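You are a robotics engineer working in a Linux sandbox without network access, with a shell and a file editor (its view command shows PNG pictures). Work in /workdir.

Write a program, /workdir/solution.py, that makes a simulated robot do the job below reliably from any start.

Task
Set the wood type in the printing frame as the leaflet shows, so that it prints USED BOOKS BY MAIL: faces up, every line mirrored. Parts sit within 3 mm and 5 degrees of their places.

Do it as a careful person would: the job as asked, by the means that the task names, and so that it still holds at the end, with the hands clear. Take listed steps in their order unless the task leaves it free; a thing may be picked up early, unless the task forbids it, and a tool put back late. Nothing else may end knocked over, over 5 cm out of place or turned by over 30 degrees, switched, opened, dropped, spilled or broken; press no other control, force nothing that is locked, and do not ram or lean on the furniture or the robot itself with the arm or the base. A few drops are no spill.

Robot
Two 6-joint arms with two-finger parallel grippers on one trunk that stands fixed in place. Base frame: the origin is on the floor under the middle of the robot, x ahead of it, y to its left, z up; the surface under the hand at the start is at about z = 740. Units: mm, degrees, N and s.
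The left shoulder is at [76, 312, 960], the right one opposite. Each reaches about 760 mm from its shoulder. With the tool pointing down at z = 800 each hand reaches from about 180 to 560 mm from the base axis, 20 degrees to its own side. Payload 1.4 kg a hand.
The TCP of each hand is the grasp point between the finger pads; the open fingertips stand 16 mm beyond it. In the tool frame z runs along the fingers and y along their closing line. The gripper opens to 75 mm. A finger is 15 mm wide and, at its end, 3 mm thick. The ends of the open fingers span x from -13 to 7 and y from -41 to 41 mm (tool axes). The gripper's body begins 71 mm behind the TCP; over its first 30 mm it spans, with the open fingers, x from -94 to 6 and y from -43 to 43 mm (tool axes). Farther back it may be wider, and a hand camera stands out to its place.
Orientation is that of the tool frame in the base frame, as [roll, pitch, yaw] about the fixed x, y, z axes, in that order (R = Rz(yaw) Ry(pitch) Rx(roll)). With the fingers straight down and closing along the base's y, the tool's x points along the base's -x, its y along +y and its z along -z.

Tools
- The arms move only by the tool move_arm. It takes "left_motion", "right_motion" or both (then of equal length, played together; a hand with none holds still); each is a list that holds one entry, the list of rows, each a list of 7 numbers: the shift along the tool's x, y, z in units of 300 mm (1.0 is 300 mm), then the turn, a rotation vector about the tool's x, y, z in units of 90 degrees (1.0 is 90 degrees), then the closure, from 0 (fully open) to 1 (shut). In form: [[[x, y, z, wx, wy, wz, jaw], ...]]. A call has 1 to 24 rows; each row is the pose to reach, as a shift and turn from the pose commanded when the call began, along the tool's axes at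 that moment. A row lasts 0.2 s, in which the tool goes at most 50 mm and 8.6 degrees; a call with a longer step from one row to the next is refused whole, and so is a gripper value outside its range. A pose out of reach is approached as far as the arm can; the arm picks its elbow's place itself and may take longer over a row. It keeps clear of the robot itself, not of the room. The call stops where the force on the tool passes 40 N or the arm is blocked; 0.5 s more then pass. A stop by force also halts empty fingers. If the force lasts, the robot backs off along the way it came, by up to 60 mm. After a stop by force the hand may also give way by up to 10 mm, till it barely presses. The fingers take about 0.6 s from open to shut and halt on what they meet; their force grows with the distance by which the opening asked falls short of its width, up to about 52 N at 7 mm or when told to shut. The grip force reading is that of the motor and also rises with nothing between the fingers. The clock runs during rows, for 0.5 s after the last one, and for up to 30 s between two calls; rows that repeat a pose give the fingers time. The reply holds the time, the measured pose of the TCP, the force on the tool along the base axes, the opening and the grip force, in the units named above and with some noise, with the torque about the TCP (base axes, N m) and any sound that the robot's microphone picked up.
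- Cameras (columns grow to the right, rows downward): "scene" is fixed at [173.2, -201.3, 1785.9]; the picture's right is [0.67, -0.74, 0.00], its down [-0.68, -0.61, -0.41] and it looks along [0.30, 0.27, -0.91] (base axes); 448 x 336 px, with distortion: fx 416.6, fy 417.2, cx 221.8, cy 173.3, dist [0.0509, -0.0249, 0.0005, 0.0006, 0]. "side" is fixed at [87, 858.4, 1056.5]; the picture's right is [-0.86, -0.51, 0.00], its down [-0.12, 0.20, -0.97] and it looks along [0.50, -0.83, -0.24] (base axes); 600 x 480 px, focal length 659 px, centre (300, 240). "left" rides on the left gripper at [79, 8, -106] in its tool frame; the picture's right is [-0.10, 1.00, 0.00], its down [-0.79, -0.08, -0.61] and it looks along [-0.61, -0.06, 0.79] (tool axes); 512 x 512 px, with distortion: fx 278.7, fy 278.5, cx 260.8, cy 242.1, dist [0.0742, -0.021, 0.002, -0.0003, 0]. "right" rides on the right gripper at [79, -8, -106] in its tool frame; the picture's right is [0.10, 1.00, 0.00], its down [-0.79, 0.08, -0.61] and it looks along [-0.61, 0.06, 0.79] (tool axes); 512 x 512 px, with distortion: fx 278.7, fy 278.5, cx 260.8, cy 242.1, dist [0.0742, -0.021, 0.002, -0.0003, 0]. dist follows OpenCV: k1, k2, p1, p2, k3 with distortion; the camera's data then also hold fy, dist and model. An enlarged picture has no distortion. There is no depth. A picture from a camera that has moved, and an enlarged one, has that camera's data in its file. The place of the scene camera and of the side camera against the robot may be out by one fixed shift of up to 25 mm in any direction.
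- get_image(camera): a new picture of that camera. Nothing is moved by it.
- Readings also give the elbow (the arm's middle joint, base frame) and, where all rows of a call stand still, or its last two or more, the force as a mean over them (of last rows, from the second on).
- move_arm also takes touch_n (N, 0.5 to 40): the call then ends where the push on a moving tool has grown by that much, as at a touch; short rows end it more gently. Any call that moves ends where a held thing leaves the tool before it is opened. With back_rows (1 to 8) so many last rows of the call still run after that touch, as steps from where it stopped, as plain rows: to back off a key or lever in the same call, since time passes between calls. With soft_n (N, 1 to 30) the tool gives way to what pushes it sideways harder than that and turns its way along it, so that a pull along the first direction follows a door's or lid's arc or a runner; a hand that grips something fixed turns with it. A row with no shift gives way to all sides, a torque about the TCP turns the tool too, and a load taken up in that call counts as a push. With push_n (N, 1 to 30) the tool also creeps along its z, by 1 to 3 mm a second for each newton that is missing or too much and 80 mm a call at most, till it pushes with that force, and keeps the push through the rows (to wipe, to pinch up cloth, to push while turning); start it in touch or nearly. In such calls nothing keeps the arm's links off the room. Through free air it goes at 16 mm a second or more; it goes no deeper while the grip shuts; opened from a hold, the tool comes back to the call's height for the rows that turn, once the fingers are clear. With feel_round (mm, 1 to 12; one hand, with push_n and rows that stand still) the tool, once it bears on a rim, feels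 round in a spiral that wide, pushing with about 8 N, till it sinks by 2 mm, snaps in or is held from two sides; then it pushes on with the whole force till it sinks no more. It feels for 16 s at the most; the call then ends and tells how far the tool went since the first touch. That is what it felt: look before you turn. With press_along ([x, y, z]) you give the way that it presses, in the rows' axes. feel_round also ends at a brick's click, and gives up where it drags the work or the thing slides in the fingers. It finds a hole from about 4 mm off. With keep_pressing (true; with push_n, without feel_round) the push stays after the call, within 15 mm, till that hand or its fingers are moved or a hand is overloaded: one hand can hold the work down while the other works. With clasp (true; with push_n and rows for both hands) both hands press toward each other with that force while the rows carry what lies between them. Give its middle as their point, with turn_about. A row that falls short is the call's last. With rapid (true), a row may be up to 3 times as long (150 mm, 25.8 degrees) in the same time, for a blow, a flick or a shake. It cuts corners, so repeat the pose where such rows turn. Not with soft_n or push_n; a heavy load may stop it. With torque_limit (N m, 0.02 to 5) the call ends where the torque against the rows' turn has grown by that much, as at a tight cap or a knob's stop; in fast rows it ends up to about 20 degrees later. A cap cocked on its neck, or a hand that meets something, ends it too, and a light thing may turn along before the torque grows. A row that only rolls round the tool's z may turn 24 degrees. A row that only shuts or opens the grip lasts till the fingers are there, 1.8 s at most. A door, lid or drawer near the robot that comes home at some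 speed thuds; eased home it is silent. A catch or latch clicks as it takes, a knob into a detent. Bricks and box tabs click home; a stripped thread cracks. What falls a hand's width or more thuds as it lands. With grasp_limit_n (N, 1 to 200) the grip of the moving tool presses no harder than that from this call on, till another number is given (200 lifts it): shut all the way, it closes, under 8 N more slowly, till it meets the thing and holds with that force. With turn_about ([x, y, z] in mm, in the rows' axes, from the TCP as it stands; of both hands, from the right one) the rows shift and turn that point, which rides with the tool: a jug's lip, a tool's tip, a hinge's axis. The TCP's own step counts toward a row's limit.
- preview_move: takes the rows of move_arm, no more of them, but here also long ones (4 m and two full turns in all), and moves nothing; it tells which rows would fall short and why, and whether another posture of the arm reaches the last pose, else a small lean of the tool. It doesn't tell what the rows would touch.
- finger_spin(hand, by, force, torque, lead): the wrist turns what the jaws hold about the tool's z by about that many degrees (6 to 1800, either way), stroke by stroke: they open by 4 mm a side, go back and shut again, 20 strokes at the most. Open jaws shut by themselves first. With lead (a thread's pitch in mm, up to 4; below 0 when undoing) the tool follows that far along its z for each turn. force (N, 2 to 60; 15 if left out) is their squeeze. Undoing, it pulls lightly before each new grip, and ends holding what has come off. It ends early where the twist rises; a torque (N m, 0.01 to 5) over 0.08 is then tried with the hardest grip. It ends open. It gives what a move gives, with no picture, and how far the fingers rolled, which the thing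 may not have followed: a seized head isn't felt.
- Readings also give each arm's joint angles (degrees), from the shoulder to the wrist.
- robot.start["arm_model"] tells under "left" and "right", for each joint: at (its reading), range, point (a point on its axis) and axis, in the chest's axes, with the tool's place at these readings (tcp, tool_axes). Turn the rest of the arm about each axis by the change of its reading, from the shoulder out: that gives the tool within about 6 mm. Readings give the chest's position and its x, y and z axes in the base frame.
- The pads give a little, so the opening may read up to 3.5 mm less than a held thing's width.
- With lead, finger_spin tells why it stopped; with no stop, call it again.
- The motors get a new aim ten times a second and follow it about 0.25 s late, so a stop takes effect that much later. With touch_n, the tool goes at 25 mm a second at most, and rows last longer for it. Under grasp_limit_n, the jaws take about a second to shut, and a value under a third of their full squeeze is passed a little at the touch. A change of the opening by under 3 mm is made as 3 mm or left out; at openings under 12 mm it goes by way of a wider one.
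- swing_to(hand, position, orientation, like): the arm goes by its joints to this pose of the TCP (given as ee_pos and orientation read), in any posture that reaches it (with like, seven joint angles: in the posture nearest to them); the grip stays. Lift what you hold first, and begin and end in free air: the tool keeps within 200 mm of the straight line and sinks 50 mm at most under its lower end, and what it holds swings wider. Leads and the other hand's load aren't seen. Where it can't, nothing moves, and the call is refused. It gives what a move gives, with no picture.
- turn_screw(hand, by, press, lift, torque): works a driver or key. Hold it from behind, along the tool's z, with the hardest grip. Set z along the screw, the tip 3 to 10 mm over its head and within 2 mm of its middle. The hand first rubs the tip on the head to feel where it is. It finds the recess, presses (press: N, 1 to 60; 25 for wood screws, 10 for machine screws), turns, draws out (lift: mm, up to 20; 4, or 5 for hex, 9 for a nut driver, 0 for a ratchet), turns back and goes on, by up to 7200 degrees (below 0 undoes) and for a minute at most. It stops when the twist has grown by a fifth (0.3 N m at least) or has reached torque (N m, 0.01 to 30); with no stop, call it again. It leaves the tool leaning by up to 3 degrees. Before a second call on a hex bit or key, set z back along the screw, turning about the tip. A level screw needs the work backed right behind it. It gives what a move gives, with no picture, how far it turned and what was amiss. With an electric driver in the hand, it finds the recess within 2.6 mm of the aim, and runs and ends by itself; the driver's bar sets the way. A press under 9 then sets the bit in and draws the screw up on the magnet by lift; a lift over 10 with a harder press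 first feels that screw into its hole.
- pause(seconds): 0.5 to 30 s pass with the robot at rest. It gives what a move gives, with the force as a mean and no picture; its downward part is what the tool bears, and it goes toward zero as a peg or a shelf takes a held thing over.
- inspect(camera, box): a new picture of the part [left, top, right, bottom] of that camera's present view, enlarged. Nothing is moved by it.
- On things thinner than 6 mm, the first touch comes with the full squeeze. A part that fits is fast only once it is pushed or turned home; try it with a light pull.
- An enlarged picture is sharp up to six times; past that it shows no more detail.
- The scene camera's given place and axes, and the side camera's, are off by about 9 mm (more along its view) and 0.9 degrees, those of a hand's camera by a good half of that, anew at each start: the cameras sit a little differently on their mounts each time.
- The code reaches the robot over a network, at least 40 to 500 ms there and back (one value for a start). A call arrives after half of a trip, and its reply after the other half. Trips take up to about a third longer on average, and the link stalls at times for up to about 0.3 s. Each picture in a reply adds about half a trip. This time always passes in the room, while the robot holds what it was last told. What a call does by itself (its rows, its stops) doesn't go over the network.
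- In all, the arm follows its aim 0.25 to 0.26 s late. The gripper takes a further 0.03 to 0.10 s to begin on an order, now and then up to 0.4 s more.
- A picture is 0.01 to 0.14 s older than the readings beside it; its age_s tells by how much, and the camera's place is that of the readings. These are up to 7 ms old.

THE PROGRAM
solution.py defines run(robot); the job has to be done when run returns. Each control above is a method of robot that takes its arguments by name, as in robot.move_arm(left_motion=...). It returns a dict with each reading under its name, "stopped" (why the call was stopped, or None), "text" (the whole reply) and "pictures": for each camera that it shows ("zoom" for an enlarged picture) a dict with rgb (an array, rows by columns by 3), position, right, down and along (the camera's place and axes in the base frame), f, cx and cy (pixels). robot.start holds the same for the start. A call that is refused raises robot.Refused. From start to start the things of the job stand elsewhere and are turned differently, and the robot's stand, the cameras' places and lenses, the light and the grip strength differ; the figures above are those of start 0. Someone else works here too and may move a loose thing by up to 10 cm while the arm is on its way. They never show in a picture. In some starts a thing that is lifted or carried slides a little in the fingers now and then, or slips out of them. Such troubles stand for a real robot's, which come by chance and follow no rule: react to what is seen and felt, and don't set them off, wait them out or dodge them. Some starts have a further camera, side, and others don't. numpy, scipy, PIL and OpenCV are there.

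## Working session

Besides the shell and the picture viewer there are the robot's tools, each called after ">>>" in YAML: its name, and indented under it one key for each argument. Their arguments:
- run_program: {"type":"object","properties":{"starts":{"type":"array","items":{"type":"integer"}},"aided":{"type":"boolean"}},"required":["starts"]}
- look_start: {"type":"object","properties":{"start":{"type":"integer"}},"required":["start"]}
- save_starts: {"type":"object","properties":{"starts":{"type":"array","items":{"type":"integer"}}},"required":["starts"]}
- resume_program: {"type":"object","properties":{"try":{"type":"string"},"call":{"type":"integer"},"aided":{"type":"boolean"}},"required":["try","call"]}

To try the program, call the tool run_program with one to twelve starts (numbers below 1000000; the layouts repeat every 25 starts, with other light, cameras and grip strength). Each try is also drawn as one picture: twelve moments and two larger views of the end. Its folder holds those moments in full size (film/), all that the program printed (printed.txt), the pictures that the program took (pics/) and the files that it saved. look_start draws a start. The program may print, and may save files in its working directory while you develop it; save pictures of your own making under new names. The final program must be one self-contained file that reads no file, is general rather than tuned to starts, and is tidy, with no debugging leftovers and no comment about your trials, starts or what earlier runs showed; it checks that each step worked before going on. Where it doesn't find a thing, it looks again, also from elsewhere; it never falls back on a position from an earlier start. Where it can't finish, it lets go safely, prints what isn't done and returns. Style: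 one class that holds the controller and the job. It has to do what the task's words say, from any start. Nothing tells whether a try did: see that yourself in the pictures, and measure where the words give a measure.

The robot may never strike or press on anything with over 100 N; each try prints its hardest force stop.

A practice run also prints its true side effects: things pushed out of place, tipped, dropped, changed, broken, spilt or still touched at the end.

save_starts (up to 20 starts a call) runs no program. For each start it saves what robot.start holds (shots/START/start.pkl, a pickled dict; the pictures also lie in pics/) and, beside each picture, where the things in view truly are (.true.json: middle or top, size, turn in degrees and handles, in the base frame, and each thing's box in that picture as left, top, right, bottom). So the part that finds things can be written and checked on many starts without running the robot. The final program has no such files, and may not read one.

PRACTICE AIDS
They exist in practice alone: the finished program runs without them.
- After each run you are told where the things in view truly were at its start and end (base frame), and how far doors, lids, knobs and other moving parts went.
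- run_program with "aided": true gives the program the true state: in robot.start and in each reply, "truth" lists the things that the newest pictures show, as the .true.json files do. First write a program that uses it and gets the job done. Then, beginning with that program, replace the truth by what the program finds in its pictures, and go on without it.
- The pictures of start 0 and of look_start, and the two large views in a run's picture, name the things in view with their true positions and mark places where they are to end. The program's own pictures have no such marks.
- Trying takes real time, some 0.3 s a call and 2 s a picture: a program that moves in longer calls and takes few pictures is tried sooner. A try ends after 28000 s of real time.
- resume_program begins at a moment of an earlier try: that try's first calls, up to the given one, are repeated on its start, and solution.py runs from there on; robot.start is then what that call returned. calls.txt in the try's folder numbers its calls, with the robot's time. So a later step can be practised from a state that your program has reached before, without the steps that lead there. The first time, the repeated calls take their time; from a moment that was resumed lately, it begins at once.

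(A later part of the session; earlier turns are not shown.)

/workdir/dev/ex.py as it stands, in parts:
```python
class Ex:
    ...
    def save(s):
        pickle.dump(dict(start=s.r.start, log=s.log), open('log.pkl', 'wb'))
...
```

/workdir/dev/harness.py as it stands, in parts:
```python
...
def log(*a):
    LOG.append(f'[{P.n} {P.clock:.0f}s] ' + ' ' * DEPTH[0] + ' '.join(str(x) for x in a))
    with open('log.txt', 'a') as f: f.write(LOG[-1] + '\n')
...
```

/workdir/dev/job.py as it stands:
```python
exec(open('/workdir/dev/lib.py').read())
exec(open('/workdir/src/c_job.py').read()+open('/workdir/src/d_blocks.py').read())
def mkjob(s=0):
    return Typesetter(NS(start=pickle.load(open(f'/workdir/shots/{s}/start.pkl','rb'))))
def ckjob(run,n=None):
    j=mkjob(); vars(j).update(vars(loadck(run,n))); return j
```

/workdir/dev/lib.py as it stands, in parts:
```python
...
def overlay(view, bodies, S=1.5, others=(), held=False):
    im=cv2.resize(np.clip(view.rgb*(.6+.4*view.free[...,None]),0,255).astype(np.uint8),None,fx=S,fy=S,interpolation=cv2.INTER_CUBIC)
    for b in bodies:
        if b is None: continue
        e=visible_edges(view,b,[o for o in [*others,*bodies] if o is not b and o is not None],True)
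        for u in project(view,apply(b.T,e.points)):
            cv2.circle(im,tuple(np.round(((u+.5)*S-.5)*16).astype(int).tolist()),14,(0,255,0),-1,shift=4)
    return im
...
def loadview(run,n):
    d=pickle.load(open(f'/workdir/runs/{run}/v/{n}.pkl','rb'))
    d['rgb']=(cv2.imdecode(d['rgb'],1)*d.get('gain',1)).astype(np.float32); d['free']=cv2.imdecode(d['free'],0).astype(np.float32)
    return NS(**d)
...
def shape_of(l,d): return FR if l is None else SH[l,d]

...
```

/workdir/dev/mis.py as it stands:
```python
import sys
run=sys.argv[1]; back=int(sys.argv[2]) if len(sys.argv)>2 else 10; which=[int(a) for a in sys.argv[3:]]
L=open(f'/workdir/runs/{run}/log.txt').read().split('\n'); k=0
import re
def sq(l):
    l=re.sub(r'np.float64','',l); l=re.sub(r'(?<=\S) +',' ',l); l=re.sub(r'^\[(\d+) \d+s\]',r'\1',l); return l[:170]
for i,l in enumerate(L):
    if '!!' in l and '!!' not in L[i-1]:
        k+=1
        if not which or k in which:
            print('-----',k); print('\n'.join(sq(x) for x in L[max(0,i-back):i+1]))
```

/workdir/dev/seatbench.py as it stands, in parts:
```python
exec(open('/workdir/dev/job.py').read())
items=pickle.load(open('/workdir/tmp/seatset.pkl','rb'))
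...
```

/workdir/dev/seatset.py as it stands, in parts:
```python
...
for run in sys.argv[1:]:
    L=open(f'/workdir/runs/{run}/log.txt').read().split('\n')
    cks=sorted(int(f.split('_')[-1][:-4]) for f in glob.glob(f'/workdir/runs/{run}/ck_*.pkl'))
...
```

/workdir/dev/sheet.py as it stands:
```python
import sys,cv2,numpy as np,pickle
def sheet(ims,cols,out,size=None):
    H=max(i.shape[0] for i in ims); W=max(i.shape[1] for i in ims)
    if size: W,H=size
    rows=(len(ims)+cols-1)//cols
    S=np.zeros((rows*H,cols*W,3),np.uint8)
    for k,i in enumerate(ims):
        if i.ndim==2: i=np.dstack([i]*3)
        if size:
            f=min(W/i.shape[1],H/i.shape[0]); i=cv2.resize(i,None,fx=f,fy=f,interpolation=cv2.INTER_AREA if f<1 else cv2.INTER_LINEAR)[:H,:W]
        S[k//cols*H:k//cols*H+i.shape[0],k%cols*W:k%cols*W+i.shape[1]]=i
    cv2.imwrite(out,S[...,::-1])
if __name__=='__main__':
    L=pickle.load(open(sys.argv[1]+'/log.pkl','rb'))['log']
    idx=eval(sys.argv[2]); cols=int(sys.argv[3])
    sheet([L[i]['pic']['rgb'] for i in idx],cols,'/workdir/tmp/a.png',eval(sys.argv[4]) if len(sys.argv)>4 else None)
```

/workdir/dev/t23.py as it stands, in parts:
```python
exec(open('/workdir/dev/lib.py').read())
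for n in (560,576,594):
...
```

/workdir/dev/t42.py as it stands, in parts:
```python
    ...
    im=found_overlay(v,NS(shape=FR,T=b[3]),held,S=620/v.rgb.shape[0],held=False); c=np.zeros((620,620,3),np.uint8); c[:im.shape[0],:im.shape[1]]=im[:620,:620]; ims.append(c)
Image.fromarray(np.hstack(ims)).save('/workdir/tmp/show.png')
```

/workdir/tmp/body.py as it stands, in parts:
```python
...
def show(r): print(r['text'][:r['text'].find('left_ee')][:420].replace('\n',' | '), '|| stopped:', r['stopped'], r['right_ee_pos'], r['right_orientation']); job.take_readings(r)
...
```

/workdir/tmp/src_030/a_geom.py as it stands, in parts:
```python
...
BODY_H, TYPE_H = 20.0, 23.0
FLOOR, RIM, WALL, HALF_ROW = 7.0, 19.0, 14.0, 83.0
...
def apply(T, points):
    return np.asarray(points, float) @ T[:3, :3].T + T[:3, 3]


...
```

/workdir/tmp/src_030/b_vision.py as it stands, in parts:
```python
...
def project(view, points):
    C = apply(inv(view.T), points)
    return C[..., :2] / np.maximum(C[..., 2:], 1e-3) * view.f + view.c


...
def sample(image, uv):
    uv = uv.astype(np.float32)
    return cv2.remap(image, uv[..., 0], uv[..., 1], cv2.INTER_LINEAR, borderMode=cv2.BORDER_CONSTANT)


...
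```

>>> run_program:
  starts: [50,51,52,53,54,55,56,57,58,59,60,61]

```text
start 50: the program ran to its end; ended at 1882 s after 905 calls; force stops 0; side effects: none; picture: runs/030_start50/film.png
truly, at the start (base frame, mm): printing frame middle [530.0, 22.0, 749.0], turned 3.0 degrees; star block middle [635.0, 320.0, 756.0], turned -89.0 degrees; letter u block middle [555.0, 320.0, 756.0], turned -91.0 degrees; letter s block middle [475.0, 248.0, 756.0], turned -90.0 degrees; letter e block middle [555.0, 392.0, 756.0], turned -88.0 degrees; letter d block middle [475.0, -260.0, 756.0], turned -88.0 degrees; star block middle [635.0, -188.0, 756.0], turned -89.0 degrees; large letter b block middle [475.0, 392.0, 756.0], turned -87.0 degrees; large letter o block middle [555.0, -188.0, 756.0], turned -94.0 degrees; large letter o block middle [555.0, 248.0, 756.0], turned -95.0 degrees; large letter k block middle [475.0, -332.0, 756.0], turned -86.0 degrees; large letter s block middle [635.0, 392.0, 756.0], turned -89.0 degrees; letter b block middle [475.0, 320.0, 756.0], turned -87.0 degrees; letter y block middle [475.0, -188.0, 756.0], turned -92.0 degrees; blank block middle [528.0, -275.0, 754.0], turned 13.0 degrees; letter m block middle [635.0, 248.0, 756.0], turned -93.0 degrees
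truly, at the end (base frame, mm): printing frame middle [533.0, 19.0, 749.0], turned 1.0 degrees; star block middle [465.0, 76.0, 758.0], turned -179.0 degrees; letter u block middle [567.0, 78.0, 758.0], turned 1.0 degrees; letter s block middle [541.0, 77.0, 758.0], turned 1.0 degrees; letter e block middle [518.0, 77.0, 758.0], turned 1.0 degrees; letter d block middle [494.0, 76.0, 758.0], turned 1.0 degrees; star block middle [597.0, 79.0, 758.0], turned -179.0 degrees; large letter b block middle [599.0, 21.0, 758.0], turned 1.0 degrees; large letter o block middle [565.0, 20.0, 758.0], turned -179.0 degrees; large letter o block middle [529.0, 19.0, 758.0], turned -179.0 degrees; large letter k block middle [495.0, 18.0, 758.0], turned 1.0 degrees; large letter s block middle [464.0, 18.0, 758.0], turned 1.0 degrees; letter b block middle [603.0, -38.0, 758.0], turned 1.0 degrees; letter y block middle [577.0, -39.0, 758.0], turned 1.0 degrees; blank block middle [557.0, -39.0, 756.0], turned 1.0 degrees; letter m block middle [532.0, -40.0, 758.0], turned 1.0 degrees
Taking stock again: the A block is not seen to sit in its slot.
Taking stock again: the A block cannot be gripped.
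The type is set, and the frame stands 4 mm from where it stood.
set 18 real 1572 s; calls 905 ; mishaps 3

start 51: the program ran to its end; ended at 1518 s after 767 calls; force stops 0; side effects: none; picture: runs/030_start51/film.png
truly, at the start (base frame, mm): printing frame middle [520.0, 99.0, 749.0], turned 114.0 degrees; star block middle [635.0, 370.0, 756.0], turned -89.0 degrees; letter u block middle [536.0, 348.0, 756.0], turned 88.0 degrees; letter s block middle [475.0, 298.0, 756.0], turned -90.0 degrees; letter e block middle [555.0, 442.0, 756.0], turned -88.0 degrees; letter d block middle [475.0, -210.0, 756.0], turned -89.0 degrees; star block middle [635.0, -138.0, 756.0], turned -89.0 degrees; large letter b block middle [475.0, 442.0, 756.0], turned -87.0 degrees; large letter o block middle [555.0, -138.0, 756.0], turned -94.0 degrees; large letter o block middle [555.0, 298.0, 756.0], turned -95.0 degrees; large letter k block middle [475.0, -282.0, 756.0], turned -86.0 degrees; large letter s block middle [635.0, 442.0, 756.0], turned -89.0 degrees; letter b block middle [475.0, 370.0, 756.0], turned -87.0 degrees; letter y block middle [475.0, -138.0, 756.0], turned -92.0 degrees; blank block middle [555.0, -210.0, 754.0], turned -89.0 degrees; letter m block middle [635.0, 298.0, 756.0], turned -93.0 degrees
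truly, at the end (base frame, mm): printing frame middle [515.0, 98.0, 749.0], turned 114.0 degrees; star block middle [488.0, 14.0, 758.0], turned -66.0 degrees; letter u block middle [446.0, 108.0, 758.0], turned 114.0 degrees; letter s block middle [457.0, 84.0, 758.0], turned 114.0 degrees; letter e block middle [466.0, 63.0, 758.0], turned 114.0 degrees; letter d block middle [476.0, 41.0, 758.0], turned 114.0 degrees; star block middle [434.0, 135.0, 758.0], turned -66.0 degrees; large letter b block middle [488.0, 158.0, 758.0], turned 114.0 degrees; large letter o block middle [502.0, 127.0, 758.0], turned -66.0 degrees; large letter o block middle [517.0, 95.0, 758.0], turned -66.0 degrees; large letter k block middle [530.0, 64.0, 758.0], turned 114.0 degrees; large letter s block middle [543.0, 35.0, 758.0], turned 114.0 degrees; letter b block middle [540.0, 186.0, 758.0], turned 114.0 degrees; letter y block middle [551.0, 162.0, 758.0], turned 114.0 degrees; blank block middle [559.0, 143.0, 756.0], turned -66.0 degrees; letter m block middle [569.0, 121.0, 758.0], turned 114.0 degrees
The type is set, and the frame stands 4 mm from where it stood.
set 18 real 1293 s; calls 767 ; mishaps 0

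start 52: the program ran to its end; ended at 1513 s after 777 calls; force stops 0; side effects: none; picture: runs/030_start52/film.png
truly, at the start (base frame, mm): printing frame middle [501.0, -35.0, 749.0], turned 131.0 degrees; star block middle [635.0, 270.0, 756.0], turned -89.0 degrees; letter u block middle [555.0, 270.0, 756.0], turned -91.0 degrees; letter s block middle [475.0, 198.0, 756.0], turned -90.0 degrees; letter e block middle [555.0, 342.0, 756.0], turned -88.0 degrees; letter d block middle [475.0, -310.0, 756.0], turned -89.0 degrees; star block middle [635.0, -238.0, 756.0], turned -89.0 degrees; large letter b block middle [475.0, 342.0, 756.0], turned -87.0 degrees; large letter o block middle [555.0, -238.0, 756.0], turned -94.0 degrees; large letter o block middle [555.0, 198.0, 756.0], turned -95.0 degrees; large letter k block middle [475.0, -382.0, 756.0], turned -86.0 degrees; large letter s block middle [635.0, 342.0, 756.0], turned -89.0 degrees; letter b block middle [475.0, 270.0, 756.0], turned -87.0 degrees; letter y block middle [475.0, -238.0, 756.0], turned -92.0 degrees; blank block middle [531.0, -327.0, 754.0], turned -54.0 degrees; letter m block middle [635.0, 198.0, 756.0], turned -93.0 degrees
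truly, at the end (base frame, mm): printing frame middle [491.0, -37.0, 749.0], turned 131.0 degrees; star block middle [402.0, -25.0, 758.0], turned -49.0 degrees; letter u block middle [422.0, -48.0, 758.0], turned 131.0 degrees; letter s block middle [439.0, -67.0, 758.0], turned 131.0 degrees; letter e block middle [454.0, -84.0, 758.0], turned 131.0 degrees; letter d block middle [469.0, -102.0, 758.0], turned 131.0 degrees; star block middle [489.0, -125.0, 758.0], turned -49.0 degrees; large letter b block middle [447.0, 13.0, 758.0], turned 131.0 degrees; large letter o block middle [493.0, -39.0, 758.0], turned -49.0 degrees; large letter o block middle [468.0, -12.0, 758.0], turned -49.0 degrees; large letter k block middle [515.0, -65.0, 758.0], turned 131.0 degrees; large letter s block middle [535.0, -88.0, 758.0], turned 131.0 degrees; letter b block middle [489.0, 55.0, 758.0], turned 131.0 degrees; letter y block middle [505.0, 35.0, 758.0], turned 131.0 degrees; blank block middle [519.0, 20.0, 756.0], turned -49.0 degrees; letter m block middle [535.0, 1.0, 758.0], turned 131.0 degrees
The type is set, and the frame stands 10 mm from where it stood.
set 18 real 1252 s; calls 777 ; mishaps 0

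start 53: the program ran to its end; ended at 2081 s after 1025 calls; force stops 0; side effects: none; picture: runs/030_start53/film.png
truly, at the start (base frame, mm): printing frame middle [518.0, 66.0, 749.0], turned 64.0 degrees; star block middle [631.0, 371.0, 756.0], turned -88.0 degrees; letter u block middle [535.0, 397.0, 756.0], turned -9.0 degrees; letter s block middle [472.0, 297.0, 756.0], turned -90.0 degrees; letter e block middle [550.0, 442.0, 756.0], turned -87.0 degrees; letter d block middle [475.0, -210.0, 756.0], turned -89.0 degrees; star block middle [635.0, -138.0, 756.0], turned -89.0 degrees; large letter b block middle [470.0, 441.0, 756.0], turned -86.0 degrees; large letter o block middle [555.0, -138.0, 756.0], turned -94.0 degrees; large letter o block middle [552.0, 298.0, 756.0], turned -94.0 degrees; large letter k block middle [475.0, -282.0, 756.0], turned -86.0 degrees; large letter s block middle [630.0, 443.0, 756.0], turned -88.0 degrees; letter b block middle [471.0, 369.0, 756.0], turned -87.0 degrees; letter y block middle [475.0, -138.0, 756.0], turned -92.0 degrees; blank block middle [526.0, -217.0, 754.0], turned 136.0 degrees; letter m block middle [632.0, 299.0, 756.0], turned -92.0 degrees
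truly, at the end (base frame, mm): printing frame middle [517.0, 66.0, 749.0], turned 58.0 degrees; star block middle [432.0, 41.0, 758.0], turned -122.0 degrees; letter u block middle [486.0, 127.0, 758.0], turned 58.0 degrees; letter s block middle [472.0, 105.0, 758.0], turned 58.0 degrees; letter e block middle [460.0, 86.0, 758.0], turned 58.0 degrees; letter d block middle [447.0, 66.0, 758.0], turned 58.0 degrees; star block middle [502.0, 153.0, 758.0], turned -122.0 degrees; large letter b block middle [552.0, 123.0, 758.0], turned 58.0 degrees; large letter o block middle [535.0, 94.0, 758.0], turned -121.0 degrees; large letter o block middle [515.0, 64.0, 758.0], turned -122.0 degrees; large letter k block middle [497.0, 35.0, 758.0], turned 58.0 degrees; large letter s block middle [481.0, 8.0, 758.0], turned 58.0 degrees; letter b block middle [603.0, 93.0, 758.0], turned 58.0 degrees; letter y block middle [590.0, 72.0, 758.0], turned 58.0 degrees; blank block middle [579.0, 54.0, 756.0], turned 58.0 degrees; letter m block middle [566.0, 34.0, 758.0], turned 58.0 degrees
Taking stock again: the I block is not seen to sit in its slot.
Taking stock again: the left arm stopped: stopped in row 4 (left hand): the held thing left the tool; the commanded pose is now the measured one.
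Taking stock again: the left arm stopped: stopped in row 3 (left hand): the arm was blocked (hand on something outside); the commanded pose is now the measured one.
The type is set, and the frame stands 0 mm from where it stood.
set 18 real 1687 s; calls 1025 ; mishaps 7

start 54: the program ran to its end; ended at 1690 s after 846 calls; force stops 0; side effects: none; picture: runs/030_start54/film.png
truly, at the start (base frame, mm): printing frame middle [544.0, -45.0, 749.0], turned 174.0 degrees; star block middle [635.0, 270.0, 756.0], turned -89.0 degrees; letter u block middle [555.0, 270.0, 756.0], turned -91.0 degrees; letter s block middle [475.0, 198.0, 756.0], turned -90.0 degrees; letter e block middle [555.0, 342.0, 756.0], turned -88.0 degrees; letter d block middle [475.0, -310.0, 756.0], turned -88.0 degrees; star block middle [635.0, -238.0, 756.0], turned -89.0 degrees; large letter b block middle [475.0, 342.0, 756.0], turned -87.0 degrees; large letter o block middle [555.0, -238.0, 756.0], turned -94.0 degrees; large letter o block middle [555.0, 198.0, 756.0], turned -95.0 degrees; large letter k block middle [475.0, -382.0, 756.0], turned -86.0 degrees; large letter s block middle [635.0, 342.0, 756.0], turned -89.0 degrees; letter b block middle [475.0, 270.0, 756.0], turned -87.0 degrees; letter y block middle [475.0, -238.0, 756.0], turned -92.0 degrees; blank block middle [526.0, -300.0, 754.0], turned 40.0 degrees; letter m block middle [635.0, 198.0, 756.0], turned -93.0 degrees
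truly, at the end (base frame, mm): printing frame middle [545.0, -42.0, 749.0], turned 176.0 degrees; star block middle [475.0, -96.0, 758.0], turned -4.0 degrees; letter u block middle [505.0, -98.0, 758.0], turned 176.0 degrees; letter s block middle [531.0, -100.0, 758.0], turned 176.0 degrees; letter e block middle [553.0, -101.0, 758.0], turned 176.0 degrees; letter d block middle [577.0, -103.0, 758.0], turned 176.0 degrees; star block middle [606.0, -106.0, 758.0], turned -4.0 degrees; large letter b block middle [479.0, -38.0, 758.0], turned 176.0 degrees; large letter o block middle [548.0, -42.0, 758.0], turned -4.0 degrees; large letter o block middle [512.0, -40.0, 758.0], turned -4.0 degrees; large letter k block middle [582.0, -45.0, 758.0], turned 176.0 degrees; large letter s block middle [613.0, -47.0, 758.0], turned 176.0 degrees; letter b block middle [479.0, 21.0, 758.0], turned 176.0 degrees; letter y block middle [505.0, 19.0, 758.0], turned 176.0 degrees; blank block middle [525.0, 18.0, 756.0], turned -4.0 degrees; letter m block middle [550.0, 16.0, 758.0], turned 176.0 degrees
Taking stock again: the E block is not seen to sit in its slot.
The type is set, and the frame stands 4 mm from where it stood.
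set 18 real 1479 s; calls 846 ; mishaps 2

start 55: the program ran to its end; ended at 1431 s after 787 calls; force stops 0; side effects: none; picture: runs/030_start55/film.png
truly, at the start (base frame, mm): printing frame middle [525.0, 8.0, 749.0], turned -152.0 degrees; star block middle [635.0, 270.0, 756.0], turned -89.0 degrees; letter u block middle [530.0, 288.0, 756.0], turned 93.0 degrees; letter s block middle [475.0, 198.0, 756.0], turned -90.0 degrees; letter e block middle [555.0, 342.0, 756.0], turned -88.0 degrees; letter d block middle [468.0, -302.0, 756.0], turned -91.0 degrees; star block middle [632.0, -238.0, 756.0], turned -91.0 degrees; large letter b block middle [475.0, 342.0, 756.0], turned -87.0 degrees; large letter o block middle [552.0, -234.0, 756.0], turned -97.0 degrees; large letter o block middle [555.0, 198.0, 756.0], turned -95.0 degrees; large letter k block middle [465.0, -374.0, 756.0], turned -89.0 degrees; large letter s block middle [635.0, 342.0, 756.0], turned -89.0 degrees; letter b block middle [475.0, 270.0, 756.0], turned -87.0 degrees; letter y block middle [472.0, -231.0, 756.0], turned -94.0 degrees; blank block middle [548.0, -306.0, 754.0], turned -92.0 degrees; letter m block middle [635.0, 198.0, 756.0], turned -93.0 degrees
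truly, at the end (base frame, mm): printing frame middle [516.0, 9.0, 749.0], turned -153.0 degrees; star block middle [482.0, -73.0, 758.0], turned -153.0 degrees; letter u block middle [509.0, -60.0, 758.0], turned -153.0 degrees; letter s block middle [532.0, -48.0, 758.0], turned -153.0 degrees; letter e block middle [552.0, -38.0, 758.0], turned -153.0 degrees; letter d block middle [574.0, -27.0, 758.0], turned -153.0 degrees; star block middle [600.0, -14.0, 758.0], turned -153.0 degrees; large letter b block middle [456.0, -20.0, 758.0], turned -153.0 degrees; large letter o block middle [486.0, -5.0, 758.0], turned -153.0 degrees; large letter o block middle [519.0, 10.0, 758.0], turned -154.0 degrees; large letter k block middle [549.0, 26.0, 758.0], turned -153.0 degrees; large letter s block middle [577.0, 40.0, 758.0], turned -154.0 degrees; letter b block middle [427.0, 30.0, 758.0], turned -153.0 degrees; letter y block middle [450.0, 42.0, 758.0], turned -153.0 degrees; blank block middle [468.0, 51.0, 756.0], turned -153.0 degrees; letter m block middle [490.0, 62.0, 758.0], turned -154.0 degrees
The type is set, and the frame stands 10 mm from where it stood.
set 18 real 1291 s; calls 787 ; mishaps 0

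start 56: the program ran to its end; ended at 1333 s after 736 calls; force stops 0; side effects: none; picture: runs/030_start56/film.png
truly, at the start (base frame, mm): printing frame middle [515.0, 26.0, 749.0], turned -59.0 degrees; star block middle [635.0, 320.0, 756.0], turned -89.0 degrees; letter u block middle [555.0, 320.0, 756.0], turned -91.0 degrees; letter s block middle [475.0, 248.0, 756.0], turned -90.0 degrees; letter e block middle [555.0, 392.0, 756.0], turned -88.0 degrees; letter d block middle [475.0, -260.0, 756.0], turned -89.0 degrees; star block middle [635.0, -188.0, 756.0], turned -89.0 degrees; large letter b block middle [475.0, 392.0, 756.0], turned -87.0 degrees; large letter o block middle [555.0, -188.0, 756.0], turned -94.0 degrees; large letter o block middle [555.0, 248.0, 756.0], turned -95.0 degrees; large letter k block middle [475.0, -332.0, 756.0], turned -86.0 degrees; large letter s block middle [635.0, 392.0, 756.0], turned -89.0 degrees; letter b block middle [475.0, 320.0, 756.0], turned -87.0 degrees; letter y block middle [475.0, -188.0, 756.0], turned -92.0 degrees; blank block middle [533.0, -268.0, 754.0], turned 103.0 degrees; letter m block middle [635.0, 248.0, 756.0], turned -93.0 degrees
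truly, at the end (base frame, mm): printing frame middle [501.0, 32.0, 749.0], turned -60.0 degrees; star block middle [518.0, 119.0, 758.0], turned -60.0 degrees; letter u block middle [569.0, 31.0, 758.0], turned -60.0 degrees; letter s block middle [556.0, 53.0, 758.0], turned -60.0 degrees; letter e block middle [545.0, 73.0, 758.0], turned -60.0 degrees; letter d block middle [533.0, 94.0, 758.0], turned -60.0 degrees; star block middle [584.0, 5.0, 758.0], turned -60.0 degrees; large letter b block middle [533.0, -25.0, 758.0], turned -60.0 degrees; large letter o block middle [516.0, 4.0, 758.0], turned -60.0 degrees; large letter o block middle [499.0, 35.0, 758.0], turned -60.0 degrees; large letter k block middle [482.0, 64.0, 758.0], turned -60.0 degrees; large letter s block middle [466.0, 91.0, 758.0], turned -60.0 degrees; letter b block middle [485.0, -58.0, 758.0], turned -60.0 degrees; letter y block middle [472.0, -36.0, 758.0], turned -60.0 degrees; blank block middle [462.0, -19.0, 756.0], turned 120.0 degrees; letter m block middle [450.0, 3.0, 758.0], turned -60.0 degrees
The type is set, and the frame stands 14 mm from where it stood.
set 18 real 1184 s; calls 736 ; mishaps 0

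start 57: the program ran to its end; ended at 1794 s after 816 calls; force stops 0; side effects: none; picture: runs/030_start57/film.png
truly, at the start (base frame, mm): printing frame middle [521.0, 1.0, 749.0], turned -75.0 degrees; star block middle [635.0, 270.0, 756.0], turned -89.0 degrees; letter u block middle [543.0, 293.0, 756.0], turned -109.0 degrees; letter s block middle [475.0, 198.0, 756.0], turned -90.0 degrees; letter e block middle [555.0, 342.0, 756.0], turned -88.0 degrees; letter d block middle [468.0, -301.0, 756.0], turned -91.0 degrees; star block middle [631.0, -235.0, 756.0], turned -91.0 degrees; large letter b block middle [475.0, 342.0, 756.0], turned -87.0 degrees; large letter o block middle [551.0, -232.0, 756.0], turned -97.0 degrees; large letter o block middle [555.0, 198.0, 756.0], turned -95.0 degrees; large letter k block middle [466.0, -373.0, 756.0], turned -88.0 degrees; large letter s block middle [635.0, 342.0, 756.0], turned -89.0 degrees; letter b block middle [475.0, 270.0, 756.0], turned -87.0 degrees; letter y block middle [471.0, -229.0, 756.0], turned -94.0 degrees; blank block middle [554.0, -329.0, 754.0], turned 26.0 degrees; letter m block middle [635.0, 198.0, 756.0], turned -93.0 degrees
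truly, at the end (base frame, mm): printing frame middle [512.0, 6.0, 749.0], turned -74.0 degrees; star block middle [550.0, 86.0, 758.0], turned -74.0 degrees; letter u block middle [578.0, -12.0, 758.0], turned -74.0 degrees; letter s block middle [571.0, 13.0, 758.0], turned -74.0 degrees; letter e block middle [564.0, 35.0, 758.0], turned -74.0 degrees; letter d block middle [558.0, 58.0, 758.0], turned -74.0 degrees; star block middle [586.0, -41.0, 758.0], turned -74.0 degrees; large letter b block middle [530.0, -57.0, 758.0], turned -74.0 degrees; large letter o block middle [511.0, 9.0, 758.0], turned -74.0 degrees; large letter o block middle [520.0, -25.0, 758.0], turned -74.0 degrees; large letter k block middle [501.0, 42.0, 758.0], turned -74.0 degrees; large letter s block middle [493.0, 71.0, 758.0], turned -74.0 degrees; letter b block middle [474.0, -78.0, 758.0], turned -74.0 degrees; letter y block middle [468.0, -53.0, 758.0], turned -74.0 degrees; blank block middle [462.0, -34.0, 756.0], turned 106.0 degrees; letter m block middle [455.0, -10.0, 758.0], turned -74.0 degrees
Taking stock again: the blank block is not seen to sit in its slot.
The type is set, and the frame stands 9 mm from where it stood.
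set 18 real 1486 s; calls 816 ; mishaps 2

start 58: the program ran to its end; ended at 1608 s after 822 calls; force stops 0; side effects: none; picture: runs/030_start58/film.png
truly, at the start (base frame, mm): printing frame middle [501.0, -14.0, 749.0], turned 71.0 degrees; star block middle [635.0, 270.0, 756.0], turned -89.0 degrees; letter u block middle [527.0, 252.0, 756.0], turned 84.0 degrees; letter s block middle [475.0, 198.0, 756.0], turned -90.0 degrees; letter e block middle [555.0, 342.0, 756.0], turned -88.0 degrees; letter d block middle [475.0, -310.0, 756.0], turned -89.0 degrees; star block middle [635.0, -238.0, 756.0], turned -89.0 degrees; large letter b block middle [475.0, 342.0, 756.0], turned -87.0 degrees; large letter o block middle [555.0, -238.0, 756.0], turned -94.0 degrees; large letter o block middle [555.0, 198.0, 756.0], turned -95.0 degrees; large letter k block middle [475.0, -382.0, 756.0], turned -86.0 degrees; large letter s block middle [635.0, 342.0, 756.0], turned -89.0 degrees; letter b block middle [475.0, 270.0, 756.0], turned -87.0 degrees; letter y block middle [475.0, -238.0, 756.0], turned -92.0 degrees; blank block middle [574.0, -325.0, 754.0], turned 149.0 degrees; letter m block middle [635.0, 198.0, 756.0], turned -93.0 degrees
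truly, at the end (base frame, mm): printing frame middle [494.0, -14.0, 749.0], turned 71.0 degrees; star block middle [417.0, -56.0, 758.0], turned -109.0 degrees; letter u block middle [450.0, 40.0, 758.0], turned 71.0 degrees; letter s block middle [442.0, 15.0, 758.0], turned 71.0 degrees; letter e block middle [435.0, -6.0, 758.0], turned 71.0 degrees; letter d block middle [426.0, -28.0, 758.0], turned 71.0 degrees; star block middle [460.0, 69.0, 758.0], turned -109.0 degrees; large letter b block middle [515.0, 48.0, 758.0], turned 71.0 degrees; large letter o block middle [493.0, -17.0, 758.0], turned -109.0 degrees; large letter o block middle [504.0, 16.0, 758.0], turned -109.0 degrees; large letter k block middle [482.0, -49.0, 758.0], turned 71.0 degrees; large letter s block middle [471.0, -78.0, 758.0], turned 71.0 degrees; letter b block middle [571.0, 32.0, 758.0], turned 71.0 degrees; letter y block middle [563.0, 8.0, 758.0], turned 71.0 degrees; blank block middle [557.0, -11.0, 756.0], turned 71.0 degrees; letter m block middle [549.0, -34.0, 758.0], turned 71.0 degrees
Taking stock again: the star block is no longer where it lay.
The type is set, and the frame stands 7 mm from where it stood.
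set 18 real 1482 s; calls 822 ; mishaps 3

start 59: the program ran to its end; ended at 1970 s after 910 calls; force stops 0; side effects: none; picture: runs/030_start59/film.png
truly, at the start (base frame, mm): printing frame middle [566.0, 0.0, 749.0], turned -12.0 degrees; star block middle [635.0, 320.0, 756.0], turned -89.0 degrees; letter u block middle [555.0, 320.0, 756.0], turned -91.0 degrees; letter s block middle [475.0, 248.0, 756.0], turned -90.0 degrees; letter e block middle [555.0, 392.0, 756.0], turned -88.0 degrees; letter d block middle [475.0, -260.0, 756.0], turned -89.0 degrees; star block middle [635.0, -188.0, 756.0], turned -89.0 degrees; large letter b block middle [475.0, 392.0, 756.0], turned -87.0 degrees; large letter o block middle [555.0, -188.0, 756.0], turned -94.0 degrees; large letter o block middle [555.0, 248.0, 756.0], turned -95.0 degrees; large letter k block middle [475.0, -332.0, 756.0], turned -86.0 degrees; large letter s block middle [635.0, 392.0, 756.0], turned -89.0 degrees; letter b block middle [475.0, 320.0, 756.0], turned -87.0 degrees; letter y block middle [475.0, -188.0, 756.0], turned -92.0 degrees; blank block middle [574.0, -255.0, 754.0], turned 9.0 degrees; letter m block middle [635.0, 248.0, 756.0], turned -93.0 degrees
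truly, at the end (base frame, mm): printing frame middle [557.0, -6.0, 749.0], turned -13.0 degrees; star block middle [505.0, 66.0, 758.0], turned -13.0 degrees; letter u block middle [605.0, 43.0, 758.0], turned -13.0 degrees; letter s block middle [579.0, 49.0, 758.0], turned -13.0 degrees; letter e block middle [557.0, 54.0, 758.0], turned -13.0 degrees; letter d block middle [534.0, 59.0, 758.0], turned -13.0 degrees; star block middle [634.0, 37.0, 758.0], turned -13.0 degrees; large letter b block middle [622.0, -21.0, 758.0], turned -13.0 degrees; large letter o block middle [590.0, -13.0, 758.0], turned 167.0 degrees; large letter o block middle [556.0, -5.0, 758.0], turned -13.0 degrees; large letter k block middle [521.0, 2.0, 758.0], turned -13.0 degrees; large letter s block middle [491.0, 9.0, 758.0], turned -13.0 degrees; letter b block middle [611.0, -79.0, 758.0], turned -13.0 degrees; letter y block middle [586.0, -73.0, 758.0], turned -13.0 degrees; blank block middle [566.0, -68.0, 756.0], turned -13.0 degrees; letter m block middle [543.0, -63.0, 758.0], turned -13.0 degrees
Taking stock again: the S block sits too deep between the fingers.
Taking stock again: the right arm stopped: stopped in row 5 (right hand): the held thing left the tool; the commanded pose is now the measured one.
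Taking stock again: the blank block is not seen between the fingers.
The type is set, and the frame stands 12 mm from where it stood.
set 18 real 1571 s; calls 910 ; mishaps 8

start 60: the program ran to its end; ended at 1706 s after 930 calls; force stops 0; side effects: none; picture: runs/030_start60/film.png
truly, at the start (base frame, mm): printing frame middle [525.0, -19.0, 749.0], turned -112.0 degrees; star block middle [635.0, 270.0, 756.0], turned -89.0 degrees; letter u block middle [555.0, 270.0, 756.0], turned -91.0 degrees; letter s block middle [475.0, 198.0, 756.0], turned -90.0 degrees; letter e block middle [555.0, 342.0, 756.0], turned -88.0 degrees; letter d block middle [475.0, -310.0, 756.0], turned -89.0 degrees; star block middle [635.0, -238.0, 756.0], turned -89.0 degrees; large letter b block middle [475.0, 342.0, 756.0], turned -87.0 degrees; large letter o block middle [555.0, -238.0, 756.0], turned -94.0 degrees; large letter o block middle [555.0, 198.0, 756.0], turned -95.0 degrees; large letter k block middle [475.0, -382.0, 756.0], turned -86.0 degrees; large letter s block middle [635.0, 342.0, 756.0], turned -89.0 degrees; letter b block middle [475.0, 270.0, 756.0], turned -87.0 degrees; letter y block middle [475.0, -238.0, 756.0], turned -92.0 degrees; blank block middle [585.0, -291.0, 754.0], turned -134.0 degrees; letter m block middle [635.0, 198.0, 756.0], turned -93.0 degrees
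truly, at the end (base frame, mm): printing frame middle [519.0, -17.0, 749.0], turned -112.0 degrees; star block middle [598.0, 21.0, 758.0], turned -112.0 degrees; letter u block middle [559.0, -74.0, 758.0], turned -112.0 degrees; letter s block middle [569.0, -50.0, 758.0], turned -112.0 degrees; letter e block middle [577.0, -29.0, 758.0], turned -112.0 degrees; letter d block middle [586.0, -7.0, 758.0], turned -112.0 degrees; star block middle [547.0, -101.0, 758.0], turned -112.0 degrees; large letter b block middle [494.0, -78.0, 758.0], turned -113.0 degrees; large letter o block middle [506.0, -47.0, 758.0], turned -113.0 degrees; large letter o block middle [520.0, -15.0, 758.0], turned -113.0 degrees; large letter k block middle [533.0, 17.0, 758.0], turned -112.0 degrees; large letter s block middle [545.0, 46.0, 758.0], turned -112.0 degrees; letter b block middle [437.0, -60.0, 758.0], turned -112.0 degrees; letter y block middle [447.0, -36.0, 758.0], turned -112.0 degrees; blank block middle [455.0, -17.0, 756.0], turned -112.0 degrees; letter m block middle [464.0, 5.0, 758.0], turned -112.0 degrees
Taking stock again: the E block is not seen to sit in its slot.
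Taking stock again: the frame is no longer where it stood.
Taking stock again: the left arm stopped: stopped in row 5 (left hand): the held thing left the tool; the commanded pose is now the measured one.
Taking stock again: the left arm stopped: stopped in row 7 (left hand): the held thing left the tool; the commanded pose is now the measured one.
The type is set, and the frame stands 3 mm from where it stood.
set 18 real 1490 s; calls 930 ; mishaps 11

start 61: the program ran to its end; ended at 1461 s after 780 calls; force stops 0; side effects: none; picture: runs/030_start61/film.png
truly, at the start (base frame, mm): printing frame middle [550.0, 23.0, 749.0], turned 31.0 degrees; star block middle [635.0, 320.0, 756.0], turned -89.0 degrees; letter u block middle [555.0, 320.0, 756.0], turned -91.0 degrees; letter s block middle [475.0, 248.0, 756.0], turned -90.0 degrees; letter e block middle [555.0, 392.0, 756.0], turned -88.0 degrees; letter d block middle [459.0, -261.0, 756.0], turned -92.0 degrees; star block middle [623.0, -199.0, 756.0], turned -92.0 degrees; large letter b block middle [475.0, 392.0, 756.0], turned -87.0 degrees; large letter o block middle [544.0, -194.0, 756.0], turned -98.0 degrees; large letter o block middle [555.0, 248.0, 756.0], turned -95.0 degrees; large letter k block middle [455.0, -333.0, 756.0], turned -90.0 degrees; large letter s block middle [635.0, 392.0, 756.0], turned -89.0 degrees; letter b block middle [475.0, 320.0, 756.0], turned -87.0 degrees; letter y block middle [464.0, -189.0, 756.0], turned -95.0 degrees; blank block middle [580.0, -259.0, 754.0], turned 173.0 degrees; letter m block middle [635.0, 248.0, 756.0], turned -93.0 degrees
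truly, at the end (base frame, mm): printing frame middle [543.0, 23.0, 749.0], turned 30.0 degrees; star block middle [455.0, 39.0, 758.0], turned -150.0 degrees; letter u block middle [543.0, 92.0, 758.0], turned 30.0 degrees; letter s block middle [521.0, 78.0, 758.0], turned 30.0 degrees; letter e block middle [502.0, 66.0, 758.0], turned 30.0 degrees; letter d block middle [481.0, 54.0, 758.0], turned 30.0 degrees; star block middle [569.0, 107.0, 758.0], turned -150.0 degrees; large letter b block middle [600.0, 57.0, 758.0], turned 31.0 degrees; large letter o block middle [571.0, 40.0, 758.0], turned -149.0 degrees; large letter o block middle [541.0, 21.0, 758.0], turned -149.0 degrees; large letter k block middle [510.0, 4.0, 758.0], turned 30.0 degrees; large letter s block middle [484.0, -12.0, 758.0], turned 30.0 degrees; letter b block middle [632.0, 7.0, 758.0], turned 30.0 degrees; letter y block middle [609.0, -6.0, 758.0], turned 31.0 degrees; blank block middle [592.0, -16.0, 756.0], turned -149.0 degrees; letter m block middle [571.0, -29.0, 758.0], turned 30.0 degrees
The type is set, and the frame stands 6 mm from where it stood.
set 18 real 1272 s; calls 780 ; mishaps 0
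```

```bash
cd /workdir && ls runs/030_start50/film | head -20 && cat > dev/ends.py <<'EOF'
# the last scene close-up of the forme in each run, turned so that the HEAD rail is at the top
exec(open('/workdir/dev/job.py').read())
import re
from PIL import Image
ims=[]
for run in sys.argv[1:]:
    job=ckjob(run); L=open(f'/workdir/runs/{run}/log.txt').read().split('\n')
    # last views of the slots L, I, A
    n=[int(re.match(r'\[(\d+)',l)[1]) for l in L if ' seat slot(I,' in l][-1]
    v=loadview(run,n); F=max((f for f in v.fits if f[0] is None),key=lambda f:f[4])[3]
    x,y=np.meshgrid(np.arange(-100,40,.35),np.arange(-25,-95,-.35)); P=apply(F,np.stack([x,y,0*x+FLOOR+TYPE_H-1],-1))
    im=np.clip(sample(v.rgb,project(v,P))*1.2,0,255).astype(np.uint8); cv2.putText(im,run[9:],(5,22),0,.8,(255,0,255),2); ims.append(im)
while len(ims)%3: ims.append(ims[0]*0)
Image.fromarray(np.vstack([np.hstack(ims[i:i+3]) for i in range(0,len(ims),3)])).save('/workdir/tmp/show.png')
EOF
python3 dev/ends.py 030_start{50..61}
```

```text
00_0s.png
01_55s.png
02_109s.png
03_164s.png
04_279s.png
05_434s.png
06_666s.png
07_872s.png
08_1077s.png
09_1267s.png
10_1562s.png
11_1882s.png
```

View /workdir/tmp/show.png

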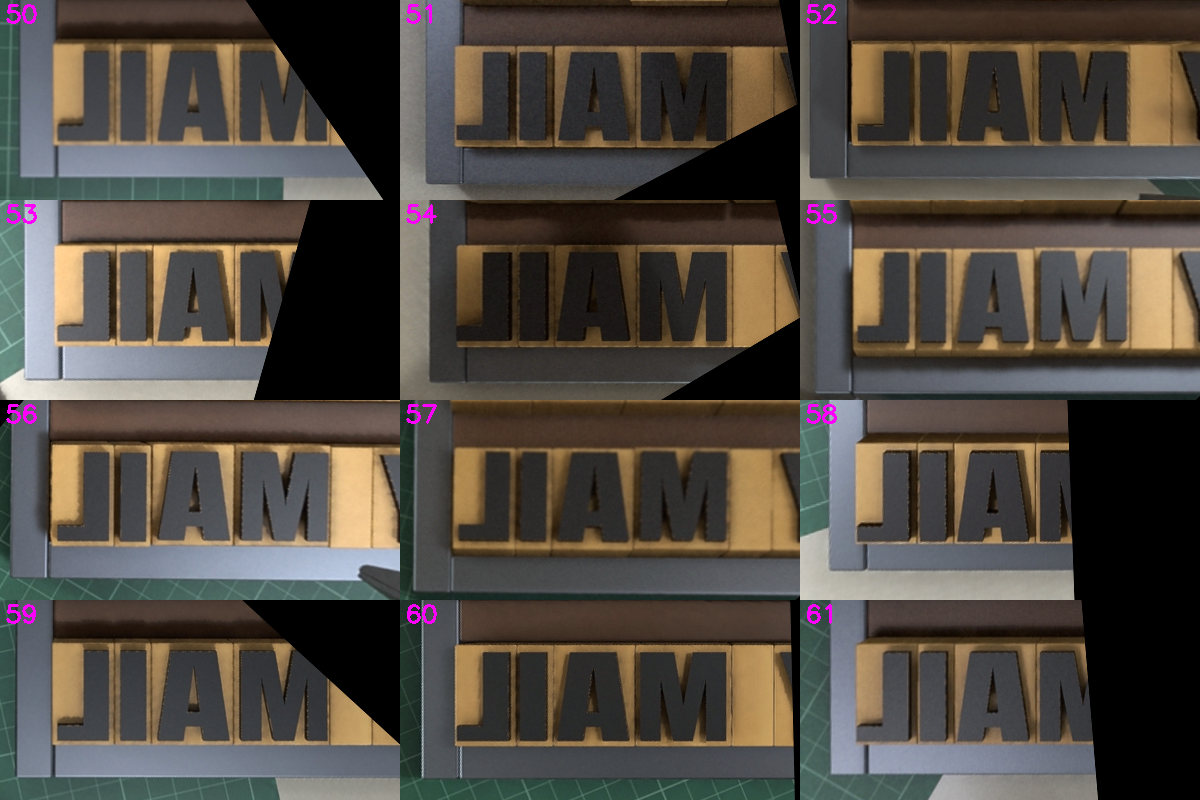

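```bash
cd /workdir && python3 dev/mis.py 030_start50 12 1; python3 dev/mis.py 030_start50 8 2;  python3 dev/mis.py 030_start53 11 1;  python3 dev/mis.py 030_start53 9 3
```

```text
----- 1
594 drive right 10 <[348.2 -42.5 774.4] ty2.7 t1.5> miss [-0.1 3.5 1.1] [ 0.5 0.3 -0.1] lead [ 0. 2. -2.1 -0. 0.3 -0.3] F [-1.1, -0.5, 3.9] w 35.3
595 look right [337.4 -41.3 759.1] 90 f 389
595 row [-2.5 2.4 -1.2 0. 0.2 0.3] 0.69 7
595 hold [ 0.1 0.1 -25.3 0.3 1.8 -0.2] score 0.8 23
595 held [13.7 -0.1 4.4 0.9 0.4 -0.4]
596 drive right 2 <[329.8 -39.4 775. ] ty3.0 t1.6> miss [12. 1.2 0.5] [ 0.1 -2.2 -0.4] lead [ 0. 2. -2.1 -0. 0.3 -0.3] F [4.8, -1.2, 6.1] w 35.3
596 release right 4.50
597 grip right ((45.0),) 45.2 0.0
598 drive right 1 <[339.9 -38.8 802.9] ty2.7 t3.6> miss [ 0.3 1.3 -2. ] [-0. 0.6 -0.4] lead [-0.2 0.8 -0.1 0. -0.3 0.1] F [-0.5, -0.3, -0.3] w 45.2
599 look right [337.4 -41.3 759.1] 90 f 453
599 row [-1.5 1.5 -0.7 0.2 0.2 0.1] 0.69 7
599 seat slot(A,-34,-59) None [ 0.3 -0. 2.2 0.3 0.1 -0.2] 0.46 face 0.8
599 !! insert RuntimeError('the A block is not seen to sit in its slot')
----- 2
631 leaning [625, 627, 629, 631] [339.3 -29.2 766.1] [A] -> {shape=A T=<[347.6 -40.1 745.7] y3.0 t0.5> score=0.90 gain=426.89} 10 s
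633 drive right 28 <[ 260. -400. 910.1] ty0.0 t0.0> miss [ 0.4 0.3 -0.9] [ 0.2 -0.1 -0.6] lead [-0.1 0.4 0.5 0.1 -0. 0.2] F [0.8, -0.3, -0.5] w 74.9
633 scan scene [430. 0. 740.1] 600 0.60 True
633 -> []
633 CK advance
633 advance slot(A,-34,-59)
633 plan {shape=A T=<[347.6 -40.1 745.7] y3.0 t0.5> score=0.90 gain=426.89} slot(A,-34,-59)
633 -> {cost=inf way=None rest=None}
633 !! advance RuntimeError('the A block cannot be gripped')
----- 1
552 look right [407.1 -10.1 759.1] 90 f 428
552 row [-0.6 2.1 0.9 0.2 0.2 0. ] 0.79 7
552 hold [ 2.8 1.5 -24.2 -0.4 1.9 -0.4] score 0.91 8
552 held [ 6.4 0.4 4.6 -0.2 -0.2 -0.5]
553 drive right 2 <[403.1 -17.6 775.9] ty64.1 t1.8> miss [3.9 5.3 0.3] [ 1. -0.2 -0.3] lead [ 0.8 0.3 0.9 0.1 0.3 -0.2] F [-0.9, -0.7, 0.2] w 35.5
553 release right 4.50
554 grip right ((45.0),) 45.5 0.1
555 drive right 1 <[404.5 -14.6 803. ] ty63.8 t2.4> miss [ 0.7 1.1 -0.7] [-0.1 0.3 0. ] lead [ 0.2 -0.7 1.7 0.2 0. -0.2] F [-0.3, -1.6, -0.2] w 45.5
556 look right [407.1 -10.1 759.1] 90 f 492
556 row [-1.7 0.4 1.1 0.1 0.3 0.1] 0.77 7
556 seat slot(I,-54,-59) None [ 1.6 0.2 3. -0.1 0.2 -0.7] 0.48 face 0.85
556 !! insert RuntimeError('the I block is not seen to sit in its slot')
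----- 3
946 drive left 1 <[516. 94.8 775.9] ty63.6 t0.0> miss [-4. 1.3 4.2] [0.5 1. 0.3] lead [ 82.1 -12.9 19.1 -4. -18. 7.3] F [-17.6, 2.3, 0.9] w 47.0
947 drive left 1 <[525.8 93.4 776.1] ty63.6 t0.0> miss [-10.9 2.5 2.4] [ 0.2 3. -0.5] lead [ 86.1 -14.2 15. -4.3 -19.1 7. ] F [-19.5, 1.9, 4.9] w 47.0
948 drive left 1 <[528.6 92.9 775.9] ty63.6 t0.0> miss [-20.1 0.8 0.4] [-0. 3.7 -1.2] lead [ 96.9 -16.8 12.6 -4.4 -22. 7.5] F [-1.0, 0.0, 8.3] w 47.0
949 drive left 1 <[522.4 92.8 782.1] ty63.6 t0.0> miss [-12.9 1.5 -6.3] [ 0.8 3.4 -1.2] lead [116.8 -17.6 12.4 -4.4 -25.6 8.9] F [-7.4, 2.8, 6.9] w 47.0
950 drive left 1 <[523.4 93. 780.7] ty63.6 t0.0> miss [-13.2 1.5 -5.4] [ 0.9 2.9 -1.1] lead [129.7 -19.1 18.8 -5.2 -29. 10.1] F [-6.1, 2.8, 11.6] w 47.0
951 drive left 1 <[524.2 93.1 782.2] ty63.6 t0.0> miss [-12.8 1.9 -7.5] [ 0.9 3.2 -1. ] lead [142.7 -20.6 24.4 -6.2 -32. 11. ] F [-11.8, 4.0, 13.8] w 47.0
952 drive left 1 <[525.3 93.1 781.7] ty63.6 t0.0> miss [-13. 1.5 -7.2] [ 1. 3.5 -0.9] lead [155.4 -22.5 32. -7.1 -35.1 11.9] F [-14.0, 4.1, 17.2] w 47.0
953 drive left 1 <[526.1 92.9 781.5] ty63.6 t0.0> miss [-13.1 1.4 -7.3] [ 1. 3.1 -0.9] lead [168.4 -24. 39.4 -8. -38.6 12.8] F [-14.9, 6.5, 20.4] w 47.0
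954 STOP stopped in row 3 (left hand): the arm was blocked (hand on something outside); the commanded pose is now the measured one
954 !! drive RuntimeError('the left arm stopped: stopped in row 3 (left hand): the arm was blocked (hand on something outside); the commanded pose is now the measured one
```

```bash
cd /workdir && python3 dev/mis.py 030_start54 10 1; python3 dev/mis.py 030_start57 10 1;  python3 dev/mis.py 030_start60 8 1 2
```

```text
----- 1
198 row [ 0.1 1.8 1.4 0.5 -0.1 -0.1] 0.58 7
198 hold [-11.2 -0.4 -14.7 -0.3 9.7 0.2] score 0.6 23
198 held [ 7.2 -0.3 4.7 0.6 -13.6 0.2]
199 drive left 2 <[ 378.3 -102.5 775.9] ty-5.6 t35.2> miss [-6.3 2.5 1.9] [ 1. 1.2 -0.4] lead [-0.3 -0.4 -1.3 -0.2 0. 0. ] F [-4.2, 2.7, 11.6] w 35.3
199 release left 4.50
200 grip left ((45.0),) 45.1 0.1
201 drive left 1 <[ 373.9 -100.3 802.7] ty-6.1 t34.4> miss [-1. -1.3 -2.1] [-0.2 0. -0.1] lead [ 0.6 1. 0.7 0. -0. 0.1] F [-0.3, 0.3, -0.4] w 45.5
202 look left [ 386.2 -101.5 759. ] 90 f 420
202 row [-0.2 1.8 2.6 0.6 -0.1 0. ] 0.49 7
202 seat slot(E,-14,59) None [ 0.8 0.1 2.2 -0.6 -0.8 -0. ] 0.47 face 0.87
202 !! insert RuntimeError('the E block is not seen to sit in its slot')
----- 1
615 row [ 0.6 -2.2 0.2 -0.8 0.2 0.1] 0.78 7
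615 hold [ 2.3 0.3 -27. 0.1 -14.2 0.1] score 0.9 8
615 held [11.1 -0.4 3. 1.4 -0.5 0. ]
616 drive right 2 <[321.3 -40.5 777.6] ty104.9 t14.4> miss [ 0.4 -3.4 0.7] [-0.3 -0.2 0.2] lead [ 0.8 -1.6 0.4 0.1 -0. 0.3] F [-0.7, -0.8, 0.0] w 35.5
616 release right 4.50
617 grip right ((45.0),) 45.5 0.0
618 drive right 1 <[322. -44.2 803.6] ty104.9 t14.1> miss [-0.5 -0.6 0.3] [ 0.1 -0.1 0.3] lead [ 1.3 -0.9 0.1 0. 0. 0. ] F [-0.5, 0.2, 0.1] w 45.5
619 look right [322.9 -39.4 759. ] 90 f 443
619 row [-0.8 -1.9 0.8 -0.3 0.2 0.2] 0.62 7
619 seat slot(blank,22,-59) None [ 2.2 0.1 1.3 -0.4 0.8 0.1] 0.64 face 0.0
619 !! insert RuntimeError('the blank block is not seen to sit in its slot')
----- 1
208 held [ 4.7 -0.1 0.4 0.9 -0.8 -0.2]
209 drive left 2 <[447.5 -19.2 777. ] ty-112.7 t10.3> miss [-1.4 -3.9 -0.3] [-1.2 0.5 0. ] lead [ 0.2 1. -1. 0.1 0.2 -0.3] F [-2.1, 0.5, 0.6] w 35.4
209 release left 4.50
210 grip left ((45.0),) 45.5 0.0
211 drive left 1 <[447.5 -20.3 803.3] ty-112.6 t10.7> miss [-0.6 0.4 -3.5] [ 0.1 0.2 -0. ] lead [ 0.8 0.6 2.6 0. 0.1 -0.3] F [-0.3, -0.2, -1.0] w 45.5
212 look left [441.6 -28.7 759. ] 90 f 436
212 row [-0.1 1.5 2.3 -0.3 -0. -0.1] 0.77 7
212 seat slot(E,-14,59) None [ 3.6 0.1 0.2 0.1 -0.3 -0.3] 0.76 face 0.47
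212 !! insert RuntimeError('the E block is not seen to sit in its slot')
----- 2
403 row [-6. 2.3 2.4 -1. -0. 0. ] 0.85 7
403 hold [ -4. 0.1 -29.1 -0.3 2.7 0.4] score 0.97 8
403 held [ 8.5 -0.4 3.4 0.5 -0. 0.2]
404 drive right 2 <[402.1 22.1 779.2] ty67.1 t2.8> miss [-5.1 -9.3 1.1] [-0.3 -0.4 0. ] lead [ 0.4 -0.5 0.6 0.1 0.1 -0.3] F [2.3, 1.1, -0.4] w 47.3
404 release right 4.50
405 grip right ((57.0),) 57.5 0.1
406 drive right 1 <[396.1 13.5 802.7] ty67.1 t2.7> miss [-1.3 -2.1 -0.7] [-0.3 0.3 -0. ] lead [-0.4 -0.4 1. 0.4 -0.2 -0.3] F [0.5, 0.4, 0.1] w 57.5
407 look right [396.7 15.9 759. ] 90 f 504
407 !! see_row RuntimeError('the frame is no longer where it stood')
```

```bash
cd /workdir && cat > dev/multi.py <<'EOF'
exec(open('/workdir/dev/lib.py').read())
from PIL import Image
import os
ims=[]; S=int(os.environ.get('S',400))
for a in sys.argv[1:]:
    run,n=a.split('/'); k='b'
    if ':' in n: n,k=n.split(':')
    v=loadview(run,n)
    blocks=[f for f in v.fits if f[0] is not None]; frames=[f for f in v.fits if f[0] is None]
    fits=([max(frames,key=lambda f:f[4])] if frames else [])+([max(blocks,key=lambda f:f[4])] if blocks else []) if k=='b' else []
    v.rgb=v.rgb*1.25
    im=overlay(v,[NS(shape=shape_of(l,d),T=T1) for l,d,T0,T1,s in fits],S/max(v.rgb.shape[:2])); c=np.zeros((S,S,3),np.uint8); c[:im.shape[0],:im.shape[1]]=im[:S,:S]
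    cv2.putText(c,run[9:]+'/'+str(n),(5,25),0,.8,(255,0,255),2); ims.append(c)
while len(ims)%3 and len(ims)>3: ims.append(ims[0]*0)
Image.fromarray(np.vstack([np.hstack(ims[i:i+3]) for i in range(0,len(ims),3)])).save('/workdir/tmp/show.png')
EOF
S=460 python3 dev/multi.py 030_start50/595 030_start50/599:0 030_start53/556:0 030_start54/198 030_start54/202:0 030_start57/619:0 030_start60/212:0 030_start60/403 030_start60/407
```

```text
(no output)
```

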